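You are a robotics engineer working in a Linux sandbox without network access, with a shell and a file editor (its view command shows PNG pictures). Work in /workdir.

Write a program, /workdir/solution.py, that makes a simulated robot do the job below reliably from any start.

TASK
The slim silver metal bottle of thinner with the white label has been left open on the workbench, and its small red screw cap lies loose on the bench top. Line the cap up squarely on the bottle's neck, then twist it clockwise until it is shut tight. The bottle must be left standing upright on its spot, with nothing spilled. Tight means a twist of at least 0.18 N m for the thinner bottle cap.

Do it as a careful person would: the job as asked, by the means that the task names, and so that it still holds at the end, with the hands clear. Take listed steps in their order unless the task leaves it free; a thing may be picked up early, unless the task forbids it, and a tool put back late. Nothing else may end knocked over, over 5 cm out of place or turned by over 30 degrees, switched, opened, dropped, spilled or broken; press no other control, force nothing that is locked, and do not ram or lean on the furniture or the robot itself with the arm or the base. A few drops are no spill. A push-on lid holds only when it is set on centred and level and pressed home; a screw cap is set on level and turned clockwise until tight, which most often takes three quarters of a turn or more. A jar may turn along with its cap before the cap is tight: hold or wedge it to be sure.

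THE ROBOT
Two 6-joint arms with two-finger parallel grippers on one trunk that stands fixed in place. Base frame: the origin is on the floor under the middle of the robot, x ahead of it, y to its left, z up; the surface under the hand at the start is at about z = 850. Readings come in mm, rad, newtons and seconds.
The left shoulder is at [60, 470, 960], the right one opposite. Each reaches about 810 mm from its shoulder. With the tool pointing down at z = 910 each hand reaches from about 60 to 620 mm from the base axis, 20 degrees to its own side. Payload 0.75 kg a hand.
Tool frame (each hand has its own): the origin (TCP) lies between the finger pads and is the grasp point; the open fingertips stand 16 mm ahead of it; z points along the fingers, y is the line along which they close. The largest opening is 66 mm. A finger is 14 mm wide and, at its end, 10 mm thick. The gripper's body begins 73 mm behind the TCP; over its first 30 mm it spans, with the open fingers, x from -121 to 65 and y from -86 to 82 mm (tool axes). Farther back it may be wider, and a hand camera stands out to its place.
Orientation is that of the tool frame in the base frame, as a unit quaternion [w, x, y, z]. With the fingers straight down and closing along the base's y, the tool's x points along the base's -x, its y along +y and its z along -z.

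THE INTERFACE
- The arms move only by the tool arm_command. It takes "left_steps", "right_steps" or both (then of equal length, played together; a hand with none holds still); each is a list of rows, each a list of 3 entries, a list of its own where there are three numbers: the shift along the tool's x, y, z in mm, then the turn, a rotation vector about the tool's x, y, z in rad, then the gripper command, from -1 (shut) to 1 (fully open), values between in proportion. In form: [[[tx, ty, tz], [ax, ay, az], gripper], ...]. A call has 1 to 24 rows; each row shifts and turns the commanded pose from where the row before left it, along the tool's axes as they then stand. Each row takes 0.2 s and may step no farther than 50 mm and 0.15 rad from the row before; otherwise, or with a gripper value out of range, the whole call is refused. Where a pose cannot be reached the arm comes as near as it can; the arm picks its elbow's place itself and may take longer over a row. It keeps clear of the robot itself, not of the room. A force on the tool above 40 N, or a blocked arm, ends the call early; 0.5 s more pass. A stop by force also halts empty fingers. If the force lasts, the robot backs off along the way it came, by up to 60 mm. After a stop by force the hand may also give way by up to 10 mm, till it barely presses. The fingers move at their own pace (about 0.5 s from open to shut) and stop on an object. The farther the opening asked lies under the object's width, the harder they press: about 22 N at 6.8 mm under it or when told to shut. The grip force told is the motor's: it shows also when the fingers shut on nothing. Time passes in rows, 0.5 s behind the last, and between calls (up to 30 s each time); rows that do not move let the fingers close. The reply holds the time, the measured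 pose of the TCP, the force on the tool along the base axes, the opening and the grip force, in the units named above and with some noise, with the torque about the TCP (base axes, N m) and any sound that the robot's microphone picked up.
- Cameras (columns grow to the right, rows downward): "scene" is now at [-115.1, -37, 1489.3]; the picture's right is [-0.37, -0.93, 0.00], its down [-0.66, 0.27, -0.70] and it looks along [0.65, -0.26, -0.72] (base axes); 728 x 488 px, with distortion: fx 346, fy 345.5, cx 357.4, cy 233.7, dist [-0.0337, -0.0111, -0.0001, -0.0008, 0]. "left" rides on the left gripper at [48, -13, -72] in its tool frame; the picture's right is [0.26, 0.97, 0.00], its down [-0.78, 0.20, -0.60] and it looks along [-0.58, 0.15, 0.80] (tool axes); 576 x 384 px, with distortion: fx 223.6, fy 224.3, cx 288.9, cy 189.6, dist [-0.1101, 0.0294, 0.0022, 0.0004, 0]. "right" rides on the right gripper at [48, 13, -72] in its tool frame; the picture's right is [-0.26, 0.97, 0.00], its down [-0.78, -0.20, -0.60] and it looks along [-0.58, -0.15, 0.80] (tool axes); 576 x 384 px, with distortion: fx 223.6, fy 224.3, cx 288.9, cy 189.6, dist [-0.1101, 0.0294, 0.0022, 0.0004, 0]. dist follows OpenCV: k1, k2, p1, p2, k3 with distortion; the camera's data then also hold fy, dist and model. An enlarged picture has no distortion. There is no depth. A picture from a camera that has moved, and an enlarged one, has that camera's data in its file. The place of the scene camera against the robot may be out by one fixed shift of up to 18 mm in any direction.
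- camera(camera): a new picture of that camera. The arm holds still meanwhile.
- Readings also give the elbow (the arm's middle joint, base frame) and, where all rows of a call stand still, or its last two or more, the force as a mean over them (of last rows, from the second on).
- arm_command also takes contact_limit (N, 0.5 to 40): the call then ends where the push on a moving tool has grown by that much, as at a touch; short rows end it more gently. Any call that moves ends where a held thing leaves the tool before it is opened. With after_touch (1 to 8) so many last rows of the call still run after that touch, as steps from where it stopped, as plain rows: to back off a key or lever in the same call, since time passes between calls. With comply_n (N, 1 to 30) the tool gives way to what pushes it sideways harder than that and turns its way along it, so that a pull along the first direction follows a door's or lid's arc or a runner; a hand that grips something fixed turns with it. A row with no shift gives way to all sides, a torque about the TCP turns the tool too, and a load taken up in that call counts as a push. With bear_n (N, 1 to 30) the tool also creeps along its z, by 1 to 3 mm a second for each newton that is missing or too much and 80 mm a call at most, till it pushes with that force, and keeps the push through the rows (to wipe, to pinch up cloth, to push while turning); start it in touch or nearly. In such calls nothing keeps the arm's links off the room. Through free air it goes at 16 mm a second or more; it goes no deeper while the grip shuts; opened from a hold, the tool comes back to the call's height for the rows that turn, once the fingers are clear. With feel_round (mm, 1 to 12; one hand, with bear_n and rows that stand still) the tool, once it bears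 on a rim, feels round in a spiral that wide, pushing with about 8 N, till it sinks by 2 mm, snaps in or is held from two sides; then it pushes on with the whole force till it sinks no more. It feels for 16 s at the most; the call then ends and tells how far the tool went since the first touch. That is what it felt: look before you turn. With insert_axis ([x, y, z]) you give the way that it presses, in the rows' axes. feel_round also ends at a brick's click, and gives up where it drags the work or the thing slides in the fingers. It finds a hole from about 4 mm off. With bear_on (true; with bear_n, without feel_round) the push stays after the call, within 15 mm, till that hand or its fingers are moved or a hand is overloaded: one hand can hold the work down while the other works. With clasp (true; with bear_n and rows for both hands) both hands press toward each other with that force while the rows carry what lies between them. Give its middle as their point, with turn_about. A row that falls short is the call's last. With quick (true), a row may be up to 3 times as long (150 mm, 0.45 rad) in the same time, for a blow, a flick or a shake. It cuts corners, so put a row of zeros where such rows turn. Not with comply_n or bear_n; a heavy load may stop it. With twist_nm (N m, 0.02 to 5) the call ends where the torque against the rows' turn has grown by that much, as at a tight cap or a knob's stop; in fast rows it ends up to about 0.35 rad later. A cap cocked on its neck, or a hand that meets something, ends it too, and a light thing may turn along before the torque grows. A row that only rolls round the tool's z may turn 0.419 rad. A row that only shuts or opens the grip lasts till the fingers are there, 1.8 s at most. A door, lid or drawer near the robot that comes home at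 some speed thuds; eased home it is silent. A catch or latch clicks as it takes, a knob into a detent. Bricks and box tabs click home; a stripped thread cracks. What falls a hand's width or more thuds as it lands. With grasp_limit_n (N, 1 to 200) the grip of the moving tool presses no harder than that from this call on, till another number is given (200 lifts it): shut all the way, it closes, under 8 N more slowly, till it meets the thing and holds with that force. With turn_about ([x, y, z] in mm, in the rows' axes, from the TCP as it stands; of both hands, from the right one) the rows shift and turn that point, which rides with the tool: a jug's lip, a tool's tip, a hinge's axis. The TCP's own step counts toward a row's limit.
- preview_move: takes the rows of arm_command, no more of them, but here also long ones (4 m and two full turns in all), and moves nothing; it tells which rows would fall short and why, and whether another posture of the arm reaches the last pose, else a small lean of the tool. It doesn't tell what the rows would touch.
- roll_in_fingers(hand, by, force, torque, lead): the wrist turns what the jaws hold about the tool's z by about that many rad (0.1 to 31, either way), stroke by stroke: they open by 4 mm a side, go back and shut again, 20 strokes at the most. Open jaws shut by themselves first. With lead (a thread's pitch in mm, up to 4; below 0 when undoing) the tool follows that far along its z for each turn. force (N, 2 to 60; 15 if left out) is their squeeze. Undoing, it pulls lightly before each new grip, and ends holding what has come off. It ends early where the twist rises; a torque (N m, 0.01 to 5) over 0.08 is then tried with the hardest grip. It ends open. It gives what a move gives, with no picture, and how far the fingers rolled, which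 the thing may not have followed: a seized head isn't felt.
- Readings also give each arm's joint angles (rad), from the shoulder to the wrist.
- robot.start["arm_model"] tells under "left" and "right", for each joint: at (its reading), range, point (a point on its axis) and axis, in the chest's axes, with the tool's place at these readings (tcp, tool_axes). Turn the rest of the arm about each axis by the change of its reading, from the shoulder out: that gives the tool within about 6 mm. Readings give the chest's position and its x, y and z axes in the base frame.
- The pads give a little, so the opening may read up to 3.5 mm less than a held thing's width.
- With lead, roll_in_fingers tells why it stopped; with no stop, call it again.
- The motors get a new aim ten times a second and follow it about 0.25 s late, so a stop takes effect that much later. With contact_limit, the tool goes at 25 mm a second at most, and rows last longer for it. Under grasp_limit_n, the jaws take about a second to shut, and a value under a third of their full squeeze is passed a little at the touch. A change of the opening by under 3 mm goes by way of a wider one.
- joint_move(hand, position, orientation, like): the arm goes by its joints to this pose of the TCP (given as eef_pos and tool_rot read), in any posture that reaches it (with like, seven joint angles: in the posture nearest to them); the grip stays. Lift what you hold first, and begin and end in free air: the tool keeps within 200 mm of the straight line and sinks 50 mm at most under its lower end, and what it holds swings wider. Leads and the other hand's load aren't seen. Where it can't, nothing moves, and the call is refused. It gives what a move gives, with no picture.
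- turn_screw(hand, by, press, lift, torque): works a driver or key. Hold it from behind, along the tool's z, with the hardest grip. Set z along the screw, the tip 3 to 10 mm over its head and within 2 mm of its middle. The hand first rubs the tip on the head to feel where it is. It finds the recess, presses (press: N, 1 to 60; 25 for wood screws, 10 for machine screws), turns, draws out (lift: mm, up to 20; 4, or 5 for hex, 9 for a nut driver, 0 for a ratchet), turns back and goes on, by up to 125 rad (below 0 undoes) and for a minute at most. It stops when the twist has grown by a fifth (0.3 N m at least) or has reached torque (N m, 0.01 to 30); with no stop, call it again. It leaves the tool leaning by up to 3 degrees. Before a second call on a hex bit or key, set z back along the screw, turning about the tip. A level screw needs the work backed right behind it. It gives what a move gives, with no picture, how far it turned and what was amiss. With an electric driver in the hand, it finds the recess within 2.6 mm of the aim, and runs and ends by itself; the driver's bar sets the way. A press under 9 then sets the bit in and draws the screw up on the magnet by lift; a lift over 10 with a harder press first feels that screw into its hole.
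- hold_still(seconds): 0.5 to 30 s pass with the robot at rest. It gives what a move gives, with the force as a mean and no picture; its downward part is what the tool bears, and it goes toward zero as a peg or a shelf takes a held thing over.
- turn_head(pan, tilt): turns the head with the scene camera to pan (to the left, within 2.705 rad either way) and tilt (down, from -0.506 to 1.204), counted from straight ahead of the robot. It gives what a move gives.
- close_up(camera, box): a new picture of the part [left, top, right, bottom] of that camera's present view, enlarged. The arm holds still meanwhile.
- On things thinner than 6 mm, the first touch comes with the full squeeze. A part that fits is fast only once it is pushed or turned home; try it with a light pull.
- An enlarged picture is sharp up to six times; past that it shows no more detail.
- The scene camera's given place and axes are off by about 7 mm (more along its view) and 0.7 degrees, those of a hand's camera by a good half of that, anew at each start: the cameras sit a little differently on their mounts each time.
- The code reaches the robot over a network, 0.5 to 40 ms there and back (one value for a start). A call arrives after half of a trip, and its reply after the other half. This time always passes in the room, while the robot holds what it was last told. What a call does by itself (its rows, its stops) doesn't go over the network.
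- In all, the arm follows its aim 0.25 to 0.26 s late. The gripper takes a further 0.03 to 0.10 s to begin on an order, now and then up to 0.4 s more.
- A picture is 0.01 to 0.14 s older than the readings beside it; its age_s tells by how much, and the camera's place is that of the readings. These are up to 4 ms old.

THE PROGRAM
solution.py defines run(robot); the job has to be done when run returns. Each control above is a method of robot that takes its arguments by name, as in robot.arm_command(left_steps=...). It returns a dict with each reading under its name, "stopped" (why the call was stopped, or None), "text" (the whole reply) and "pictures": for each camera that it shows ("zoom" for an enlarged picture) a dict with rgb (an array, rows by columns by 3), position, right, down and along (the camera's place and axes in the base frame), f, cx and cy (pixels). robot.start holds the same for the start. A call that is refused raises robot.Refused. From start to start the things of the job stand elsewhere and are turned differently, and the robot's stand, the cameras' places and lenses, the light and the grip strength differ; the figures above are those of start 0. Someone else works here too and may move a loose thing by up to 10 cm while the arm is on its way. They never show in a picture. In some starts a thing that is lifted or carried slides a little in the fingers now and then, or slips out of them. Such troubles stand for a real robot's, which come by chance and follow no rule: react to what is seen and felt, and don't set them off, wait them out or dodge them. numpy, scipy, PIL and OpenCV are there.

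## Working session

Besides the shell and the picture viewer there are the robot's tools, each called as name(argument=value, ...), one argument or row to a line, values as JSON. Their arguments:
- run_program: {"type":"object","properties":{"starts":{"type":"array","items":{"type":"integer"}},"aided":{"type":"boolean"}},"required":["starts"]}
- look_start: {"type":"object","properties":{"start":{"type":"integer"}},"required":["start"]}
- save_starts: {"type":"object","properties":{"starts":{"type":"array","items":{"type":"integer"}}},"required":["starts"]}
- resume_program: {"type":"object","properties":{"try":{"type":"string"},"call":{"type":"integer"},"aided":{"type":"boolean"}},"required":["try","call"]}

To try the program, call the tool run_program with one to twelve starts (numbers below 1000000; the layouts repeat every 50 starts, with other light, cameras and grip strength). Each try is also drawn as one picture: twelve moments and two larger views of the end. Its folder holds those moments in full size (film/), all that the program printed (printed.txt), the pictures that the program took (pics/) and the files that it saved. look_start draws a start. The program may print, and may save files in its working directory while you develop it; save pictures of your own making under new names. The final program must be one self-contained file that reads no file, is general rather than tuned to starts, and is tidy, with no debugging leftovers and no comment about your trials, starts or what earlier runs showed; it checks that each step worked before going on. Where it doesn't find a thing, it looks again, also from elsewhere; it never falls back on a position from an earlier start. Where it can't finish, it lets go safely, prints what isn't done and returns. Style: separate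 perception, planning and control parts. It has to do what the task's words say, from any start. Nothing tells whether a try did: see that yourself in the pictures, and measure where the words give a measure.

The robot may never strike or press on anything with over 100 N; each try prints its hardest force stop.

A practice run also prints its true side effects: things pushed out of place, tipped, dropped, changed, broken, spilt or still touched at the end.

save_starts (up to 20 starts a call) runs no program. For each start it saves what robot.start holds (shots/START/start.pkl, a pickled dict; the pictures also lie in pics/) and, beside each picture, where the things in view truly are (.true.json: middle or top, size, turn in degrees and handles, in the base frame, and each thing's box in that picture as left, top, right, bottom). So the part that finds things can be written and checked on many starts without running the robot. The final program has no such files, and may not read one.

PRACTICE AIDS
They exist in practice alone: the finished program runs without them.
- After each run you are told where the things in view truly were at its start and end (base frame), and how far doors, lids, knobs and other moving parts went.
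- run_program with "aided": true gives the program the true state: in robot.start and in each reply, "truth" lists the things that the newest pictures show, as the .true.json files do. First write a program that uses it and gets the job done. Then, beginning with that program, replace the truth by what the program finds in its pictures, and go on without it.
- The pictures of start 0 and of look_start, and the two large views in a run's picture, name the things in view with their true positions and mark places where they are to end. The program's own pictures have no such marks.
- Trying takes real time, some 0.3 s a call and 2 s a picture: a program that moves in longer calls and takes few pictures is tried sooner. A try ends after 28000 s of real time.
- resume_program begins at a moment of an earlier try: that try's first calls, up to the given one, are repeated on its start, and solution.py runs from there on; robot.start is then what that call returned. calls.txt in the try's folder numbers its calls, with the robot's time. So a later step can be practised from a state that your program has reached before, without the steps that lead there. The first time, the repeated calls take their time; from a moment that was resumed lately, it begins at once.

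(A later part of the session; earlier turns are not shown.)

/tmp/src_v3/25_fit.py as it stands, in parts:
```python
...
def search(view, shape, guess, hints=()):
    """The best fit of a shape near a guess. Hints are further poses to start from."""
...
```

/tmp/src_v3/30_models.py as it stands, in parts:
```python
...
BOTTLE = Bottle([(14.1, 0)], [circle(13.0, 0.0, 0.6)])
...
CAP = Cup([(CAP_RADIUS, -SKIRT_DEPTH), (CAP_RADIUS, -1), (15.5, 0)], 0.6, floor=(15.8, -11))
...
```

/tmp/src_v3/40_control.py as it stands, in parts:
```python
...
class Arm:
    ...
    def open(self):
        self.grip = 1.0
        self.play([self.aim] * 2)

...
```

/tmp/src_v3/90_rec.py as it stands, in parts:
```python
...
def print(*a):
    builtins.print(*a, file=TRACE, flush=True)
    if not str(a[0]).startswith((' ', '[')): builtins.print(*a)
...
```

run_program(
  starts=[31,34,35,37,38,39,40,41,42,43,44,45],
  aided=true,
)

```text
start 31: the simulator could not run this start; take another

start 34: the program ran to its end; ended at 356 s after 172 calls; force stops 0; side effects: none; picture: runs/026_start34/film.png
truly, at the start (base frame, mm): thinner bottle middle [318.0, -78.0, 920.0], turned -104.0 degrees; thinner bottle cap middle [350.0, 70.0, 856.0], turned -90.0 degrees; plywood wing rib middle [566.0, -349.0, 851.0], turned -82.0 degrees; blue servo middle [575.0, 215.0, 863.0], turned -55.0 degrees
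truly, at the end (base frame, mm): thinner bottle middle [320.0, -77.0, 920.0], turned -102.0 degrees; thinner bottle cap middle [320.0, -77.0, 996.0], turned 0.0 degrees; plywood wing rib middle [566.0, -349.0, 851.0], turned -82.0 degrees; plywood wing rib middle [575.0, 388.0, 851.0], turned -102.0 degrees; blue servo's arm middle [581.0, 206.0, 878.0], turned to -0.0 degrees (shut -90.0, open 90.0); blue servo middle [575.0, 215.0, 863.0], turned -55.0 degrees
truly, parts that move: blue servo's arm turns from -90 (shut) to 90 (open) degrees: -0 at the start, -0 to -0 on the way, -0 at the end; bench scale tare button slides from 0 (shut) to 2 (open) mm: -0 at the start, -0 to -0 on the way, -0 at the end; top drawer slides from 0 (shut) to 380 (open) mm: 0 at the start, 0 to 0 on the way, 0 at the end
Done: the cap is tight and the bottle stands on its spot.
calls 173 sim 354 real 1839 cpu 133

start 35: the program did not end by itself; ended at 129 s after 106 calls; force stops 0; side effects: thinner bottle was pushed out of place; thinner bottle is still touched; thinner bottle/cap is still touched; picture: runs/026_start35/film.png
truly, at the start (base frame, mm): thinner bottle middle [456.0, -52.0, 920.0], turned -78.0 degrees; thinner bottle cap middle [400.0, 70.0, 856.0], turned -90.0 degrees; foam tailplane middle [637.0, -810.0, 854.0], turned -99.0 degrees; blue servo middle [625.0, 215.0, 863.0], turned -55.0 degrees
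truly, at the end (base frame, mm): thinner bottle middle [363.0, 125.0, 920.0], turned -65.0 degrees; thinner bottle cap middle [366.0, 155.0, 1047.0], turned -91.0 degrees; blue servo middle [625.0, 215.0, 863.0], turned -55.0 degrees; blue servo's arm middle [631.0, 206.0, 878.0], turned to -0.0 degrees (shut -90.0, open 90.0); plywood wing rib middle [625.0, 388.0, 851.0], turned -102.0 degrees; plywood panel middle [755.0, 80.0, 856.0], turned -90.0 degrees; white flight pack middle [750.0, 274.0, 869.0], turned -104.0 degrees
truly, parts that move: bench scale tare button slides from 0 (shut) to 2 (open) mm: -0 at the start, -0 to -0 on the way, -0 at the end; blue servo's arm turns from -90 (shut) to 90 (open) degrees: -0 at the start, -0 to -0 on the way, -0 at the end; top drawer slides from 0 (shut) to 380 (open) mm: 0 at the start, 0 to 0 on the way, 0 at the end

start 37: the program ran to its end; ended at 360 s after 179 calls; force stops 0; side effects: none; picture: runs/026_start37/film.png
truly, at the start (base frame, mm): thinner bottle middle [389.0, -158.0, 920.0], turned 0.0 degrees; thinner bottle cap middle [400.0, 70.0, 856.0], turned -90.0 degrees; plywood wing rib middle [615.0, -349.0, 851.0], turned -82.0 degrees; blue servo middle [625.0, 215.0, 863.0], turned -55.0 degrees
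truly, at the end (base frame, mm): thinner bottle middle [386.0, -160.0, 920.0], turned -7.0 degrees; thinner bottle cap middle [386.0, -160.0, 996.0], turned -6.0 degrees; plywood wing rib middle [615.0, -349.0, 851.0], turned -82.0 degrees; bench scale tare button middle [698.0, -379.0, 869.0], slid to -0.0 (shut 0.0, open 2.0)
truly, parts that move: bench scale tare button slides from 0 (shut) to 2 (open) mm: -0 at the start, -0 to -0 on the way, -0 at the end; blue servo's arm turns from -90 (shut) to 90 (open) degrees: -0 at the start, -0 to -0 on the way, -0 at the end; top drawer slides from 0 (shut) to 380 (open) mm: 0 at the start, 0 to 0 on the way, 0 at the end
Setting the bottle down: it has slid in the fingers.
Done: the cap is tight and the bottle stands on its spot.
calls 180 sim 358 real 1886 cpu 142

start 38: the program did not end by itself; ended at 115 s after 105 calls; force stops 0; side effects: thinner bottle was pushed out of place; thinner bottle/cap is still touched; picture: runs/026_start38/film.png
truly, at the start (base frame, mm): thinner bottle middle [453.0, -52.0, 920.0], turned 85.0 degrees; thinner bottle cap middle [350.0, 20.0, 856.0], turned -90.0 degrees; blue servo middle [575.0, 165.0, 863.0], turned -55.0 degrees
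truly, at the end (base frame, mm): thinner bottle middle [388.0, 125.0, 920.0], turned 99.0 degrees; thinner bottle cap middle [382.0, 312.0, 902.0], turned -70.0 degrees; blue servo middle [575.0, 165.0, 863.0], turned -55.0 degrees; blue servo's arm middle [581.0, 156.0, 878.0], turned to -0.0 degrees (shut -90.0, open 90.0); plywood wing rib middle [575.0, 338.0, 851.0], turned -102.0 degrees; white flight pack middle [700.0, 224.0, 869.0], turned -104.0 degrees; plywood panel middle [705.0, 30.0, 856.0], turned -90.0 degrees; top drawer middle [463.0, 575.0, 711.0], slid to 0.0 (shut 0.0, open 380.0); red flight pack middle [710.0, 400.0, 869.0], turned -81.0 degrees; green flight pack middle [725.0, 312.0, 869.0], turned -94.0 degrees; glued foam panel middle [680.0, 535.0, 857.0], turned -76.0 degrees; voltage checker middle [765.0, 309.0, 893.0], turned -94.0 degrees; spruce block middle [705.0, -170.0, 859.0], turned -90.0 degrees
truly, parts that move: blue servo's arm turns from -90 (shut) to 90 (open) degrees: -0 at the start, -0 to -0 on the way, -0 at the end; bench scale tare button slides from 0 (shut) to 2 (open) mm: -0 at the start, -0 to -0 on the way, -0 at the end; top drawer slides from 0 (shut) to 380 (open) mm: 0 at the start, 0 to 0 on the way, 0 at the end

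start 39: the program did not end by itself; ended at 211 s after 154 calls; force stops 0; side effects: thinner bottle was pushed out of place; thinner bottle is still touched; thinner bottle/cap is still touched; picture: runs/026_start39/film.png
truly, at the start (base frame, mm): thinner bottle middle [357.0, -86.0, 920.0], turned -56.0 degrees; thinner bottle cap middle [350.0, 70.0, 856.0], turned -90.0 degrees; plywood wing rib middle [565.0, -349.0, 851.0], turned -82.0 degrees; blue servo middle [575.0, 215.0, 863.0], turned -55.0 degrees
truly, at the end (base frame, mm): thinner bottle middle [355.0, 132.0, 920.0], turned -32.0 degrees; thinner bottle cap middle [354.0, 131.0, 1005.0], turned -83.0 degrees; blue servo's arm middle [581.0, 206.0, 878.0], turned to -0.0 degrees (shut -90.0, open 90.0); blue servo middle [575.0, 215.0, 863.0], turned -55.0 degrees; plywood wing rib middle [575.0, 388.0, 851.0], turned -102.0 degrees; plywood panel middle [705.0, 80.0, 856.0], turned -90.0 degrees; white flight pack middle [700.0, 274.0, 869.0], turned -104.0 degrees; green flight pack middle [725.0, 362.0, 869.0], turned -94.0 degrees; spruce block middle [705.0, -120.0, 859.0], turned -90.0 degrees
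truly, parts that move: blue servo's arm turns from -90 (shut) to 90 (open) degrees: -0 at the start, -0 to -0 on the way, -0 at the end; bench scale tare button slides from 0 (shut) to 2 (open) mm: -0 at the start, -0 to -0 on the way, -0 at the end; top drawer slides from 0 (shut) to 380 (open) mm: 0 at the start, 0 to 0 on the way, 0 at the end
Setting the bottle down: it has slid in the fingers.

start 40: the program ran to its end; ended at 402 s after 189 calls; force stops 0; side effects: none; picture: runs/026_start40/film.png
truly, at the start (base frame, mm): thinner bottle middle [292.0, -92.0, 920.0], turned 146.0 degrees; thinner bottle cap middle [350.0, 70.0, 856.0], turned -90.0 degrees; plywood wing rib middle [565.0, -349.0, 851.0], turned -82.0 degrees; blue servo middle [575.0, 215.0, 863.0], turned -55.0 degrees
truly, at the end (base frame, mm): thinner bottle middle [293.0, -91.0, 920.0], turned 151.0 degrees; thinner bottle cap middle [293.0, -91.0, 996.0], turned 1.0 degrees; plywood wing rib middle [565.0, -349.0, 851.0], turned -82.0 degrees; plywood wing rib middle [575.0, 388.0, 851.0], turned -102.0 degrees; blue servo's arm middle [581.0, 206.0, 878.0], turned to -0.0 degrees (shut -90.0, open 90.0); blue servo middle [575.0, 215.0, 863.0], turned -55.0 degrees
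truly, parts that move: blue servo's arm turns from -90 (shut) to 90 (open) degrees: -0 at the start, -0 to -0 on the way, -0 at the end; bench scale tare button slides from 0 (shut) to 2 (open) mm: -0 at the start, -0 to -0 on the way, -0 at the end
Trying again: the bottle is not where it was expected.
Setting the bottle down: it has slid in the fingers.
Done: the cap is tight and the bottle stands on its spot.
calls 190 sim 400 real 1898 cpu 146

start 41: the program ran to its end; ended at 444 s after 226 calls; force stops 0; side effects: none; picture: runs/026_start41/film.png
truly, at the start (base frame, mm): thinner bottle middle [467.0, -163.0, 920.0], turned 82.0 degrees; thinner bottle cap middle [350.0, 20.0, 856.0], turned -90.0 degrees; blue servo middle [575.0, 165.0, 863.0], turned -55.0 degrees; plywood wing rib middle [565.0, -399.0, 851.0], turned -82.0 degrees
truly, at the end (base frame, mm): thinner bottle middle [469.0, -165.0, 920.0], turned 87.0 degrees; thinner bottle cap middle [469.0, -165.0, 996.0], turned -7.0 degrees; plywood wing rib middle [565.0, -399.0, 851.0], turned -82.0 degrees; bench scale tare button middle [648.0, -429.0, 869.0], slid to -0.0 (shut 0.0, open 2.0); spruce block middle [705.0, -170.0, 859.0], turned -90.0 degrees; plywood wing rib middle [575.0, 338.0, 851.0], turned -102.0 degrees; bench scale middle [740.0, -385.0, 859.0], turned -97.0 degrees; blue servo's arm middle [581.0, 156.0, 878.0], turned to -0.0 degrees (shut -90.0, open 90.0); blue servo middle [575.0, 165.0, 863.0], turned -55.0 degrees
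truly, parts that move: blue servo's arm turns from -90 (shut) to 90 (open) degrees: -0 at the start, -0 to -0 on the way, -0 at the end; bench scale tare button slides from 0 (shut) to 2 (open) mm: -0 at the start, -0 to -0 on the way, -0 at the end; top drawer slides from 0 (shut) to 380 (open) mm: 0 at the start, 0 to 0 on the way, 0 at the end; second drawer slides from 0 (shut) to 380 (open) mm: 0 at the start, 0 to 0 on the way, 0 at the end
Trying again: the left arm fell short: stopped in row 9 (left hand): the held thing left the tool; the commanded pose is now the measured one.
Setting the bottle down: it has slid in the fingers.
Done: the cap is tight and the bottle stands on its spot.
calls 227 sim 442 real 2035 cpu 155

start 42: the program ran to its end; ended at 318 s after 160 calls; force stops 0; side effects: none; picture: runs/026_start42/film.png
truly, at the start (base frame, mm): thinner bottle middle [302.0, -70.0, 920.0], turned -118.0 degrees; thinner bottle cap middle [350.0, 120.0, 856.0], turned -90.0 degrees; blue servo middle [575.0, 265.0, 863.0], turned -55.0 degrees; plywood wing rib middle [566.0, -299.0, 851.0], turned -82.0 degrees
truly, at the end (base frame, mm): thinner bottle middle [304.0, -69.0, 920.0], turned -121.0 degrees; thinner bottle cap middle [304.0, -69.0, 996.0], turned -6.0 degrees; plywood wing rib middle [566.0, -299.0, 851.0], turned -82.0 degrees; blue servo's arm middle [581.0, 256.0, 878.0], turned to -0.0 degrees (shut -90.0, open 90.0); blue servo middle [575.0, 265.0, 863.0], turned -55.0 degrees; plywood wing rib middle [575.0, 438.0, 851.0], turned -102.0 degrees
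truly, parts that move: blue servo's arm turns from -90 (shut) to 90 (open) degrees: -0 at the start, -0 to -0 on the way, -0 at the end; bench scale tare button slides from 0 (shut) to 2 (open) mm: -0 at the start, -0 to -0 on the way, -0 at the end
Done: the cap is tight and the bottle stands on its spot.
calls 161 sim 316 real 1863 cpu 126

start 43: the simulator could not run this start; take another

start 44: the program ran to its end; ended at 378 s after 180 calls; force stops 0; side effects: none; picture: runs/026_start44/film.png
truly, at the start (base frame, mm): thinner bottle middle [345.0, -52.0, 920.0], turned 12.0 degrees; thinner bottle cap middle [400.0, 120.0, 856.0], turned -90.0 degrees
truly, at the end (base frame, mm): thinner bottle middle [348.0, -51.0, 920.0], turned 7.0 degrees; thinner bottle cap middle [348.0, -51.0, 996.0], turned -10.0 degrees; plywood wing rib middle [616.0, -299.0, 851.0], turned -82.0 degrees
truly, parts that move: bench scale tare button slides from 0 (shut) to 2 (open) mm: -0 at the start, -0 to -0 on the way, -0 at the end; blue servo's arm turns from -90 (shut) to 90 (open) degrees: -0 at the start, -0 to -0 on the way, -0 at the end; top drawer slides from 0 (shut) to 380 (open) mm: 0 at the start, 0 to 0 on the way, 0 at the end
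Setting the bottle down: the bottle is not where it was expected.
Done: the cap is tight and the bottle stands on its spot.
calls 181 sim 376 real 1900 cpu 152

start 45: the program ran to its end; ended at 410 s after 201 calls; force stops 0; side effects: none; picture: runs/026_start45/film.png
truly, at the start (base frame, mm): thinner bottle middle [506.0, -43.0, 920.0], turned 135.0 degrees; thinner bottle cap middle [400.0, 120.0, 856.0], turned -90.0 degrees
truly, at the end (base frame, mm): thinner bottle middle [506.0, -43.0, 920.0], turned 139.0 degrees; thinner bottle cap middle [506.0, -43.0, 996.0], turned -8.0 degrees; spruce block middle [755.0, -70.0, 859.0], turned -90.0 degrees; bench scale middle [790.0, -285.0, 859.0], turned -97.0 degrees; blue servo's arm middle [631.0, 256.0, 878.0], turned to -0.0 degrees (shut -90.0, open 90.0); plywood panel middle [755.0, 130.0, 856.0], turned -90.0 degrees
truly, parts that move: bench scale tare button slides from 0 (shut) to 2 (open) mm: -0 at the start, -0 to -0 on the way, -0 at the end; blue servo's arm turns from -90 (shut) to 90 (open) degrees: -0 at the start, -0 to -0 on the way, -0 at the end; top drawer slides from 0 (shut) to 380 (open) mm: 0 at the start, 0 to 0 on the way, 0 at the end
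Setting the bottle down: it has slid in the fingers.
Setting the bottle down: it has slid in the fingers.
Done: the cap is tight and the bottle stands on its spot.
calls 202 sim 408 real 1930 cpu 152
```

```bash
cd /workdir; free -m; nproc; cat /sys/fs/cgroup/memory.max /sys/fs/cgroup/memory.peak /sys/fs/cgroup/memory.events 2>/dev/null; for s in 31 35 38 39 43; do echo == $s; ls -la runs/026_start$s | head -20; tail -5 runs/026_start$s/printed.txt; tail -4 runs/026_start$s/trace.txt; tail -3 runs/026_start$s/calls.txt | cut -c1-200; done; df -h /workdir /tmp | cat
```

```text
               total        used        free      shared  buff/cache   available
Mem:            3987         334        3569          13         308        3652
Swap:              0           0           0
2
== 31
total 108
drwxr-xr-x  4 agent agent  4096 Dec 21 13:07 .
drwxr-xr-x 86 agent agent  4096 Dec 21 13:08 ..
drwxr-xr-x  2 agent agent 12288 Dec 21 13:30 .link
drwxr-xr-x  2 agent agent  4096 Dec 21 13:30 pics
-rw-r--r--  1 agent agent   106 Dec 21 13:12 printed.txt
-rw-r--r--  1 agent agent 69901 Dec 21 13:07 solution.py
-rw-r--r--  1 agent agent  7002 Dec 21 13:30 trace.txt
Setting the bottle down: it has slid in the fingers.
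Setting the bottle down: it has slid in the fingers.
     held [-0.  -0.3  5.6] [ 0.1 -0.5]
[167 t=286] return_bottle
[167 t=286] return_bottle/park
[174 t=306] return_bottle/hold_bottle
== 35
total 1588
drwxr-xr-x  4 agent agent    4096 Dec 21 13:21 .
drwxr-xr-x 86 agent agent    4096 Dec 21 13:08 ..
-rw-r--r--  1 agent agent    2130 Jan  1  1970 calls.txt
drwxr-xr-x  2 agent agent    4096 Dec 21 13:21 film
-rw-r--r--  1 agent agent 1522189 Jan  1  1970 film.png
drwxr-xr-x  2 agent agent    4096 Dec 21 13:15 pics
-rw-r--r--  1 agent agent       0 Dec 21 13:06 printed.txt
-rw-r--r--  1 agent agent   69901 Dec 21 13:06 solution.py
-rw-r--r--  1 agent agent    5592 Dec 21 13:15 trace.txt
     [102] truth thinner bottle cap [375.0, 307.0, 1042.0] tilt 4 yaw -64.0
     [104] truth thinner bottle cap [365.0, 156.0, 1047.0] tilt 0 yaw -91.0
     [106] CAP sup 0.90 merit 141 p [ 367.9  151.4 1055.7] tilt [-3.1 -1.8] d [-0.1 -0.2  0.5]
     held [2.1 0.3 5.8] [-0.5 -0.3]
104 126.8 s arm_command
105 127.7 s camera
106 128.9 s close_up
== 38
total 1596
drwxr-xr-x  4 agent agent    4096 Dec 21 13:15 .
drwxr-xr-x 86 agent agent    4096 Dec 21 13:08 ..
-rw-r--r--  1 agent agent    2116 Jan  1  1970 calls.txt
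drwxr-xr-x  2 agent agent    4096 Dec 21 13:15 film
-rw-r--r--  1 agent agent 1528743 Jan  1  1970 film.png
drwxr-xr-x  2 agent agent    4096 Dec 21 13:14 pics
-rw-r--r--  1 agent agent       0 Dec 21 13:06 printed.txt
-rw-r--r--  1 agent agent   69901 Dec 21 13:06 solution.py
-rw-r--r--  1 agent agent    4873 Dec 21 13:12 trace.txt
[99 t=108] close_bottle/carry/set_down
     [99] truth thinner bottle [387.0, 125.0, 924.0] tilt 1 yaw 99.0
     [100] truth thinner bottle [387.0, 125.0, 920.0] tilt 0 yaw 99.0
     lower 5 calls, rests [ 0.5  0.7 -1.8]
103 113.6 s arm_command
104 114.7 s arm_command
105 114.7 s camera
== 39
total 1540
drwxr-xr-x  4 agent agent    4096 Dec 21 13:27 .
drwxr-xr-x 86 agent agent    4096 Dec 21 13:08 ..
-rw-r--r--  1 agent agent    3215 Jan  1  1970 calls.txt
drwxr-xr-x  2 agent agent    4096 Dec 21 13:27 film
-rw-r--r--  1 agent agent 1468883 Jan  1  1970 film.png
drwxr-xr-x  2 agent agent    4096 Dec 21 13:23 pics
-rw-r--r--  1 agent agent      53 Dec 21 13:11 printed.txt
-rw-r--r--  1 agent agent   69901 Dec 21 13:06 solution.py
-rw-r--r--  1 agent agent    6976 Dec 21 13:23 trace.txt
Setting the bottle down: it has slid in the fingers.
     [150] truth thinner bottle cap [346.0, 156.0, 1008.0] tilt 1 yaw -83.0
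     [153] CAP sup 0.90 merit 203 p [ 349.8  164.4 1015.7] tilt [ 3.3 -1.2] d [ 0.8 -0.3  0.3]
     held [ 1.  -0.3  3.7] [-0.  0.]
     [153] BOTTLE sup 0.67 merit 403 p [355.1 141.6 989.2] tilt [ 3.5 -1.8] d [ 0.9 -0.7  0.7]
152 205.9 s camera
153 207.1 s close_up
154 211.1 s arm_command
== 43
total 104
drwxr-xr-x  4 agent agent  4096 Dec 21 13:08 .
drwxr-xr-x 86 agent agent  4096 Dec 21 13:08 ..
drwxr-xr-x  2 agent agent 12288 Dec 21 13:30 .link
drwxr-xr-x  2 agent agent  4096 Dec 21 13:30 pics
-rw-r--r--  1 agent agent     0 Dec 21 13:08 printed.txt
-rw-r--r--  1 agent agent 69901 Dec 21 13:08 solution.py
-rw-r--r--  1 agent agent  7140 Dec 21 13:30 trace.txt
     [152] truth thinner bottle cap [306.0, -54.0, 1001.0] tilt 1 yaw 23.0
     [153] truth thinner bottle [308.0, -53.0, 922.0] tilt 1 yaw -146.0
     [154] truth thinner bottle cap [307.0, -53.0, 997.0] tilt 1 yaw 22.0
     lower 5 calls, rests [1.4 1.  1.5]
Filesystem      Size  Used Avail Use% Mounted on
/dev/vda        252G  5.1G   77G   7% /
/dev/vda        252G  5.1G   77G   7% /tail: cannot open 'runs/026_start31/calls.txt' for reading: No such file or directory
tail: cannot open 'runs/026_start43/calls.txt' for reading: No such file or directory
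```

```bash
cd /workdir && grep -n -B12 -A14 "Trying again" runs/026_start40/trace.txt | cut -c1-200; echo; grep -n -B8 -A12 "Trying again" runs/026_start41/trace.txt | cut -c1-200; echo; grep -n -B8 -A8 "Setting the" runs/026_start44/trace.txt | cut -c1-200; grep -A14 "/seat$" runs/026_start31/trace.txt | cut -c1-200
```

```text
1-     [1] truth thinner bottle [292.0, -92.0, 920.0] tilt 0 yaw 146.0
2-     [1] truth thinner bottle cap [350.0, 70.0, 856.0] tilt 0 yaw -90.0
3-     calibrate right 0.97 [ 1.7 -2.4 -3.4] [0.8 0.6 0.1]
4-     calibrate left 0.97 [ 4.1 -2.3  2.4] [-0.2 -0.7  4.4]
5-[7 t=7] close_bottle
6-[7 t=7] close_bottle/hold_bottle
7-     [9] find BOTTLE [ 307.  -102.6  990. ] sup 0.67
8-     [13] find BOTTLE [ 307.  -102.5  990. ] sup 0.67
9-[14 t=16] close_bottle/hold_bottle/take
10-     [17] BOTTLE sup 0.22 merit -14 p [ 305.2 -103.7  999.9] tilt [ 0.3 -0.7] d [-1.8 -1.1  9.9]
11:Trying again: the bottle is not where it was expected.
12-[18 t=23] recover
13-[18 t=23] recover/park
14-[20 t=27] recover/withdraw
15-[22 t=29] close_bottle
16-[22 t=29] close_bottle/hold_bottle
17-     [24] find BOTTLE [ 307.  -102.5  990. ] sup 0.67
18-     [28] find BOTTLE [ 307.  -102.5  990. ] sup 0.67
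19-[29 t=35] close_bottle/hold_bottle/take
20-     [30] BOTTLE sup 0.75 merit 111 p [ 254.   -71.7 1003.7] tilt [-0.8 -2.5] d [-53.   30.9  13.7]
21-     [32] BOTTLE sup 0.59 merit 156 p [ 254.3  -70.6 1003.7] tilt [ 0.2 -2.8] d [0.3 1.1 0. ]
22-     [34] BOTTLE sup 0.58 merit 167 p [ 255.6  -67.2 1007.4] tilt [ 1.3 -1.3] d [1.4 3.4 3.7]
23-     [38] BOTTLE sup 0.56 merit 161 p [ 257.5  -70.5 1003.8] tilt [ 1.  -1.6] d [ 1.9 -3.3 -3.6]
24-     [40] BOTTLE sup 0.64 merit 225 p [ 257.9  -72.8 1001.7] tilt [ 0.1 -2.2] d [ 0.4 -2.3 -2.2]
25-     [42] BOTTLE sup 0.66 merit 256 p [258.  -74.7 999.8] tilt [-0.3 -2.7] d [ 0.1 -1.9 -1.9]

32-[64 t=67] close_bottle/wait_at/bring
33-     [64] truth thinner bottle cap [385.0, 305.0, 894.0] tilt 2 yaw -63.0
34-     [66] CAP sup 0.89 merit 267 p [384.4 305.1 900.5] tilt [0.9 2.1] d [-0.1  0.1 -4. ]
35-     held [ 1.5  0.1 10.7] [-0.4 -0.5]
36-[67 t=71] close_bottle/wait_at/put_down
37-     [67] note: stopped in row 9 (left hand): the held thing left the tool; the commanded pose is now the measured one
38-     [67] truth thinner bottle cap [379.0, 307.0, 856.0] tilt 0 yaw -62.0
39-     lower 1 calls, rests [-3.6 -0.5  5. ]
40:Trying again: the left arm fell short: stopped in row 9 (left hand): the held thing left the tool; the commanded pose is now the measured one.
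41-[68 t=74] recover
42-[68 t=74] recover/park
43-[74 t=87] close_bottle
44-[74 t=87] close_bottle/hold_bottle
45-[75 t=87] close_bottle/fetch_cap
46-     [77] find cap at [356.1 332.4 859. ]: True p [357.9 332.2 861.4] axis [-0.02, -0.0, 1.0] | up, down, rim, other rim: 0.92/122 0.48/-13 0.50/-2 0.39/-60
47-[78 t=88] close_bottle/fetch_cap/spot_cap
48-     [82] LYING_CAP sup 0.75 merit 245 p [376.3 302.6 855.6] tilt [-0.1  0.3] d [-2.2 -1.7 -6.4]
49-[84 t=100] close_bottle/fetch_cap/pick
50-     [87] LYING_CAP sup 0.79 merit 255 p [377.7 306.9 861.8] tilt [0.8 0.7] d [1.3 4.3 6.3]
51-     [91] LYING_CAP sup 0.78 merit 321 p [378.2 306.9 862.2] tilt [0.6 0.4] d [0.5 0.  0.3]
52-     [94] LYING_CAP sup 0.79 merit 346 p [378.4 307.1 862. ] tilt [0.5 0. ] d [ 0.2  0.2 -0.2]

37-     held [ 0.6 -0.4  5.7] [ 0.8 -0.5]
38-[69 t=76] close_bottle/carry
39-     [69] truth thinner bottle [346.0, -53.0, 930.0] tilt 1 yaw 11.0
40-     [70] BOTTLE sup 0.66 merit 390 p [363.2 -64.1 999.6] tilt [ 3.3 -0.5] d [-0.7  0.  -0.4]
41-     [71] truth thinner bottle [353.0, 7.0, 934.0] tilt 0 yaw 14.0
42-     [72] BOTTLE sup 0.61 merit 384 p [ 370.5   -4.2 1002.6] tilt [ 3.2 -0.9] d [-0.6  0.  -1.1]
43-     [73] truth thinner bottle [354.0, 63.0, 920.0] tilt 0 yaw 19.0
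44-     [74] BOTTLE sup 0.39 merit 180 p [ 373.4   53.1 1011.1] tilt [ 4.2 -0.4] d [-2.3 -4.7  1.3]
45:Setting the bottle down: the bottle is not where it was expected.
46-[75 t=84] close_bottle/carry/set_down
47-     lower 2 calls, rests [ 0.5  1.  20.7]
48-     [78] BOTTLE sup 0.69 merit 361 p [371.4  53.1 988.9] tilt [ 3.6 -1.1] d [-4.4 -4.6 -0.7]
49-     [80] BOTTLE sup 0.60 merit 365 p [373.2  52.2 988.6] tilt [ 3.6 -1.1] d [ 1.8 -1.  -0.4]
50-     shut right 59.5 20.9
51-     [83] BOTTLE sup 0.59 merit 348 p [371.   53.5 988.8] tilt [ 3.5 -1.1] d [-2.1  1.3  0.2]
52-     [84] truth thinner bottle [353.0, 64.0, 929.0] tilt 1 yaw 18.0
53-     [85] BOTTLE sup 0.59 merit 352 p [370.8  54.1 997.9] tilt [ 3.8 -0.3] d [-0.1 -0.1  0.6]
[109 t=122] close_bottle/seat
     [109] truth thinner bottle cap [360.0, 301.0, 919.0] tilt 1 yaw -68.0
     [110] truth thinner bottle cap [360.0, 303.0, 1042.0] tilt 3 yaw -68.0
     [112] truth thinner bottle cap [353.0, 149.0, 1047.0] tilt 0 yaw -89.0
     [114] CAP sup 0.95 merit 157 p [ 350.8  138.6 1052.6] tilt [-2.5  2.2] d [ 0.2 -0.7 -1.6]
     held [1.2 0.2 6.9] [-0.5  0.3]
     [114] BOTTLE sup 0.59 merit 82 p [378.9  69.7 992.4] tilt [-1.9  3.3] d [ 20.3 -32.2   1.5]
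     [115] truth thinner bottle cap [375.0, 107.0, 1024.0] tilt 1 yaw -90.0
     [117] CAP sup 0.95 merit 216 p [ 372.8   97.8 1031. ] tilt [-1.8  2.7] d [-0.4  0.4  0.5]
     held [0.8 0.5 6.4] [-0.   0.1]
     [117] BOTTLE sup 0.63 merit 369 p [380.   70.6 992.5] tilt [-1.8  2.1] d [1.1 0.9 0.1]
     [118] truth thinner bottle cap [376.0, 105.0, 1013.0] tilt 0 yaw -90.0
     [120] CAP sup 0.93 merit 221 p [ 372.5   96.4 1017.7] tilt [-1.7  1.9] d [-0.2  1.  -1.6]
     held [-0.3  0.5  8. ] [ 0.2 -0.1]
     [120] BOTTLE sup 0.68 merit 424 p [379.5  71.  992.1] tilt [-1.7  1.9] d [-0.5  0.3 -0.4]
```

```bash
cd /workdir && cat > /tmp/st.py <<'E'
import re,glob,numpy as np
np.set_printoptions(precision=0,suppress=True)
def vec(s): return np.array([float(x) for x in s.split()])
seen=set()
for r in sorted(glob.glob('runs/01[89]_*')+glob.glob('runs/02*'))[::-1]:
    s=int(r.split('start')[1])
    try: t=open(r+'/trace.txt').read()
    except: continue
    if s in seen: continue
    try:
        hb=vec(re.search(r'find BOTTLE \[([^\]]*)\]',t)[1])
        i=t.index('shut right'); rb=vec(re.findall(r'BOTTLE sup \S+ merit \S+ p \[([^\]]*)\]',t[:i])[-1])
        hc=vec((re.search(r'find cap at .*?True p \[([^\]]*)\]',t) or re.search(r'find (?:LYING_)?CAP \[([^\]]*)\]',t))[1])
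        lc=vec(re.search(r'LYING_CAP sup \S+ merit \S+ p \[([^\]]*)\]',t)[1])
        m=re.search(r'/seat\n.*?BOTTLE sup \S+ merit \S+ p .*? d \[([^\]]*)\]',t,re.S)
        print(s,'head->right',rb-hb,round(np.linalg.norm((rb-hb)[:2])),' head(right)->left',lc-hc,round(np.linalg.norm((lc-hc)[:2])),' neck miss',m and vec(m[1])); seen.add(s)
    except Exception as e: pass
E
python3 /tmp/st.py
```

```text
45 head->right [ 1.  8. 10.] 8  head(right)->left [ 9. -7. -3.] 11  neck miss [18. -6. -1.]
44 head->right [ 25. -27.  -1.] 37  head(right)->left [-17.  26.  -2.] 31  neck miss [-18.  20.  -1.]
43 head->right [-13.  -1.  -9.] 13  head(right)->left [ -0.  -6. -18.] 6  neck miss [-13.  -2.  -0.]
42 head->right [-20.  24.   3.] 32  head(right)->left [ 27. -12.  -4.] 30  neck miss [ 32. -14.  -0.]
41 head->right [-13.  34.  -4.] 36  head(right)->left [ 15. -24.  -7.] 29  neck miss [ 21. -16.   0.]
40 head->right [-48.  27.   8.] 55  head(right)->left [ 42. -15.  -5.] 45  neck miss [ 42. -16.   0.]
39 head->right [ 35. -35.  -4.] 50  head(right)->left [-34.  34.   3.] 48  neck miss [-27.  24.  -0.]
38 head->right [-9. -4.  9.] 10  head(right)->left [  4.   3. -23.] 5  neck miss None
37 head->right [-3. 15.  2.] 15  head(right)->left [ -4. -13.  -1.] 14  neck miss [11. -6.  1.]
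35 head->right [22.  0. -5.] 22  head(right)->left [-4. 11. -9.] 11  neck miss None
34 head->right [-14.  14. -10.] 20  head(right)->left [-16.  -9.  -6.] 18  neck miss [-6. -6. -0.]
31 head->right [-10.  10.  -5.] 14  head(right)->left [ 18. -42.   3.] 46  neck miss [ 20. -32.   2.]
33 head->right [23. -1.  6.] 23  head(right)->left [-12.  18.   2.] 21  neck miss [-11.  13.   1.]
32 head->right [ 16. -12.  -9.] 19  head(right)->left [-31.  17.   4.] 35  neck miss [-30.  11.  -0.]
29 head->right [ 18. -12. -10.] 22  head(right)->left [-10.  13.  -9.] 16  neck miss [-16.   8.  -1.]
26 head->right [  1. -10. -11.] 10  head(right)->left [-16.  -6.  -2.] 17  neck miss [-6. -7. -0.]
24 head->right [ 20. -23.   2.] 30  head(right)->left [-29.   7.   2.] 30  neck miss [-9.  5.  1.]
28 head->right [ -4. -11.   5.] 11  head(right)->left [-6. 16. -5.] 17  neck miss [-9. 15. -2.]
9 head->right [-16.  20.  -3.] 25  head(right)->left [-12.  11.  -2.] 16  neck miss [ 14. -11.  -1.]
36 head->right [-14. -15.  -3.] 21  head(right)->left [-13.  10.  -1.] 17  neck miss [-4. -5.  2.]
21 head->right [-16.  12.   4.] 20  head(right)->left [-12.  14.   4.] 19  neck miss [ 4. -2. -1.]
20 head->right [  6. -17.  -3.] 18  head(right)->left [-12. -16.   1.] 20  neck miss [-14.  -1.   1.]
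19 head->right [27. 10. -2.] 28  head(right)->left [19. 15.  2.] 24  neck miss [-4.  6. -2.]
18 head->right [-40.  31.   2.] 51  head(right)->left [-21.  22.  -1.] 30  neck miss [ 22. -10.  -2.]
17 head->right [ 22. -26.   6.] 34  head(right)->left [17.  4. -2.] 18  neck miss [-0. -0.  0.]
16 head->right [11. -0.  2.] 11  head(right)->left [ 4. 12. -3.] 12  neck miss [-12.   6.   0.]
15 head->right [-0. 23. -0.] 23  head(right)->left [16. 14. -2.] 22  neck miss [25. -5. -1.]
14 head->right [-3. 15.  0.] 15  head(right)->left [-4.  9. -2.] 10  neck miss [ 1. -5.  2.]
13 head->right [-10.  -5.   1.] 11  head(right)->left [-6. -5. -3.] 8  neck miss [ 5. -1. -2.]
10 head->right [-24.  18.  -9.] 30  head(right)->left [-22.   4.  -6.] 22  neck miss [ -1. -14.  -0.]
```

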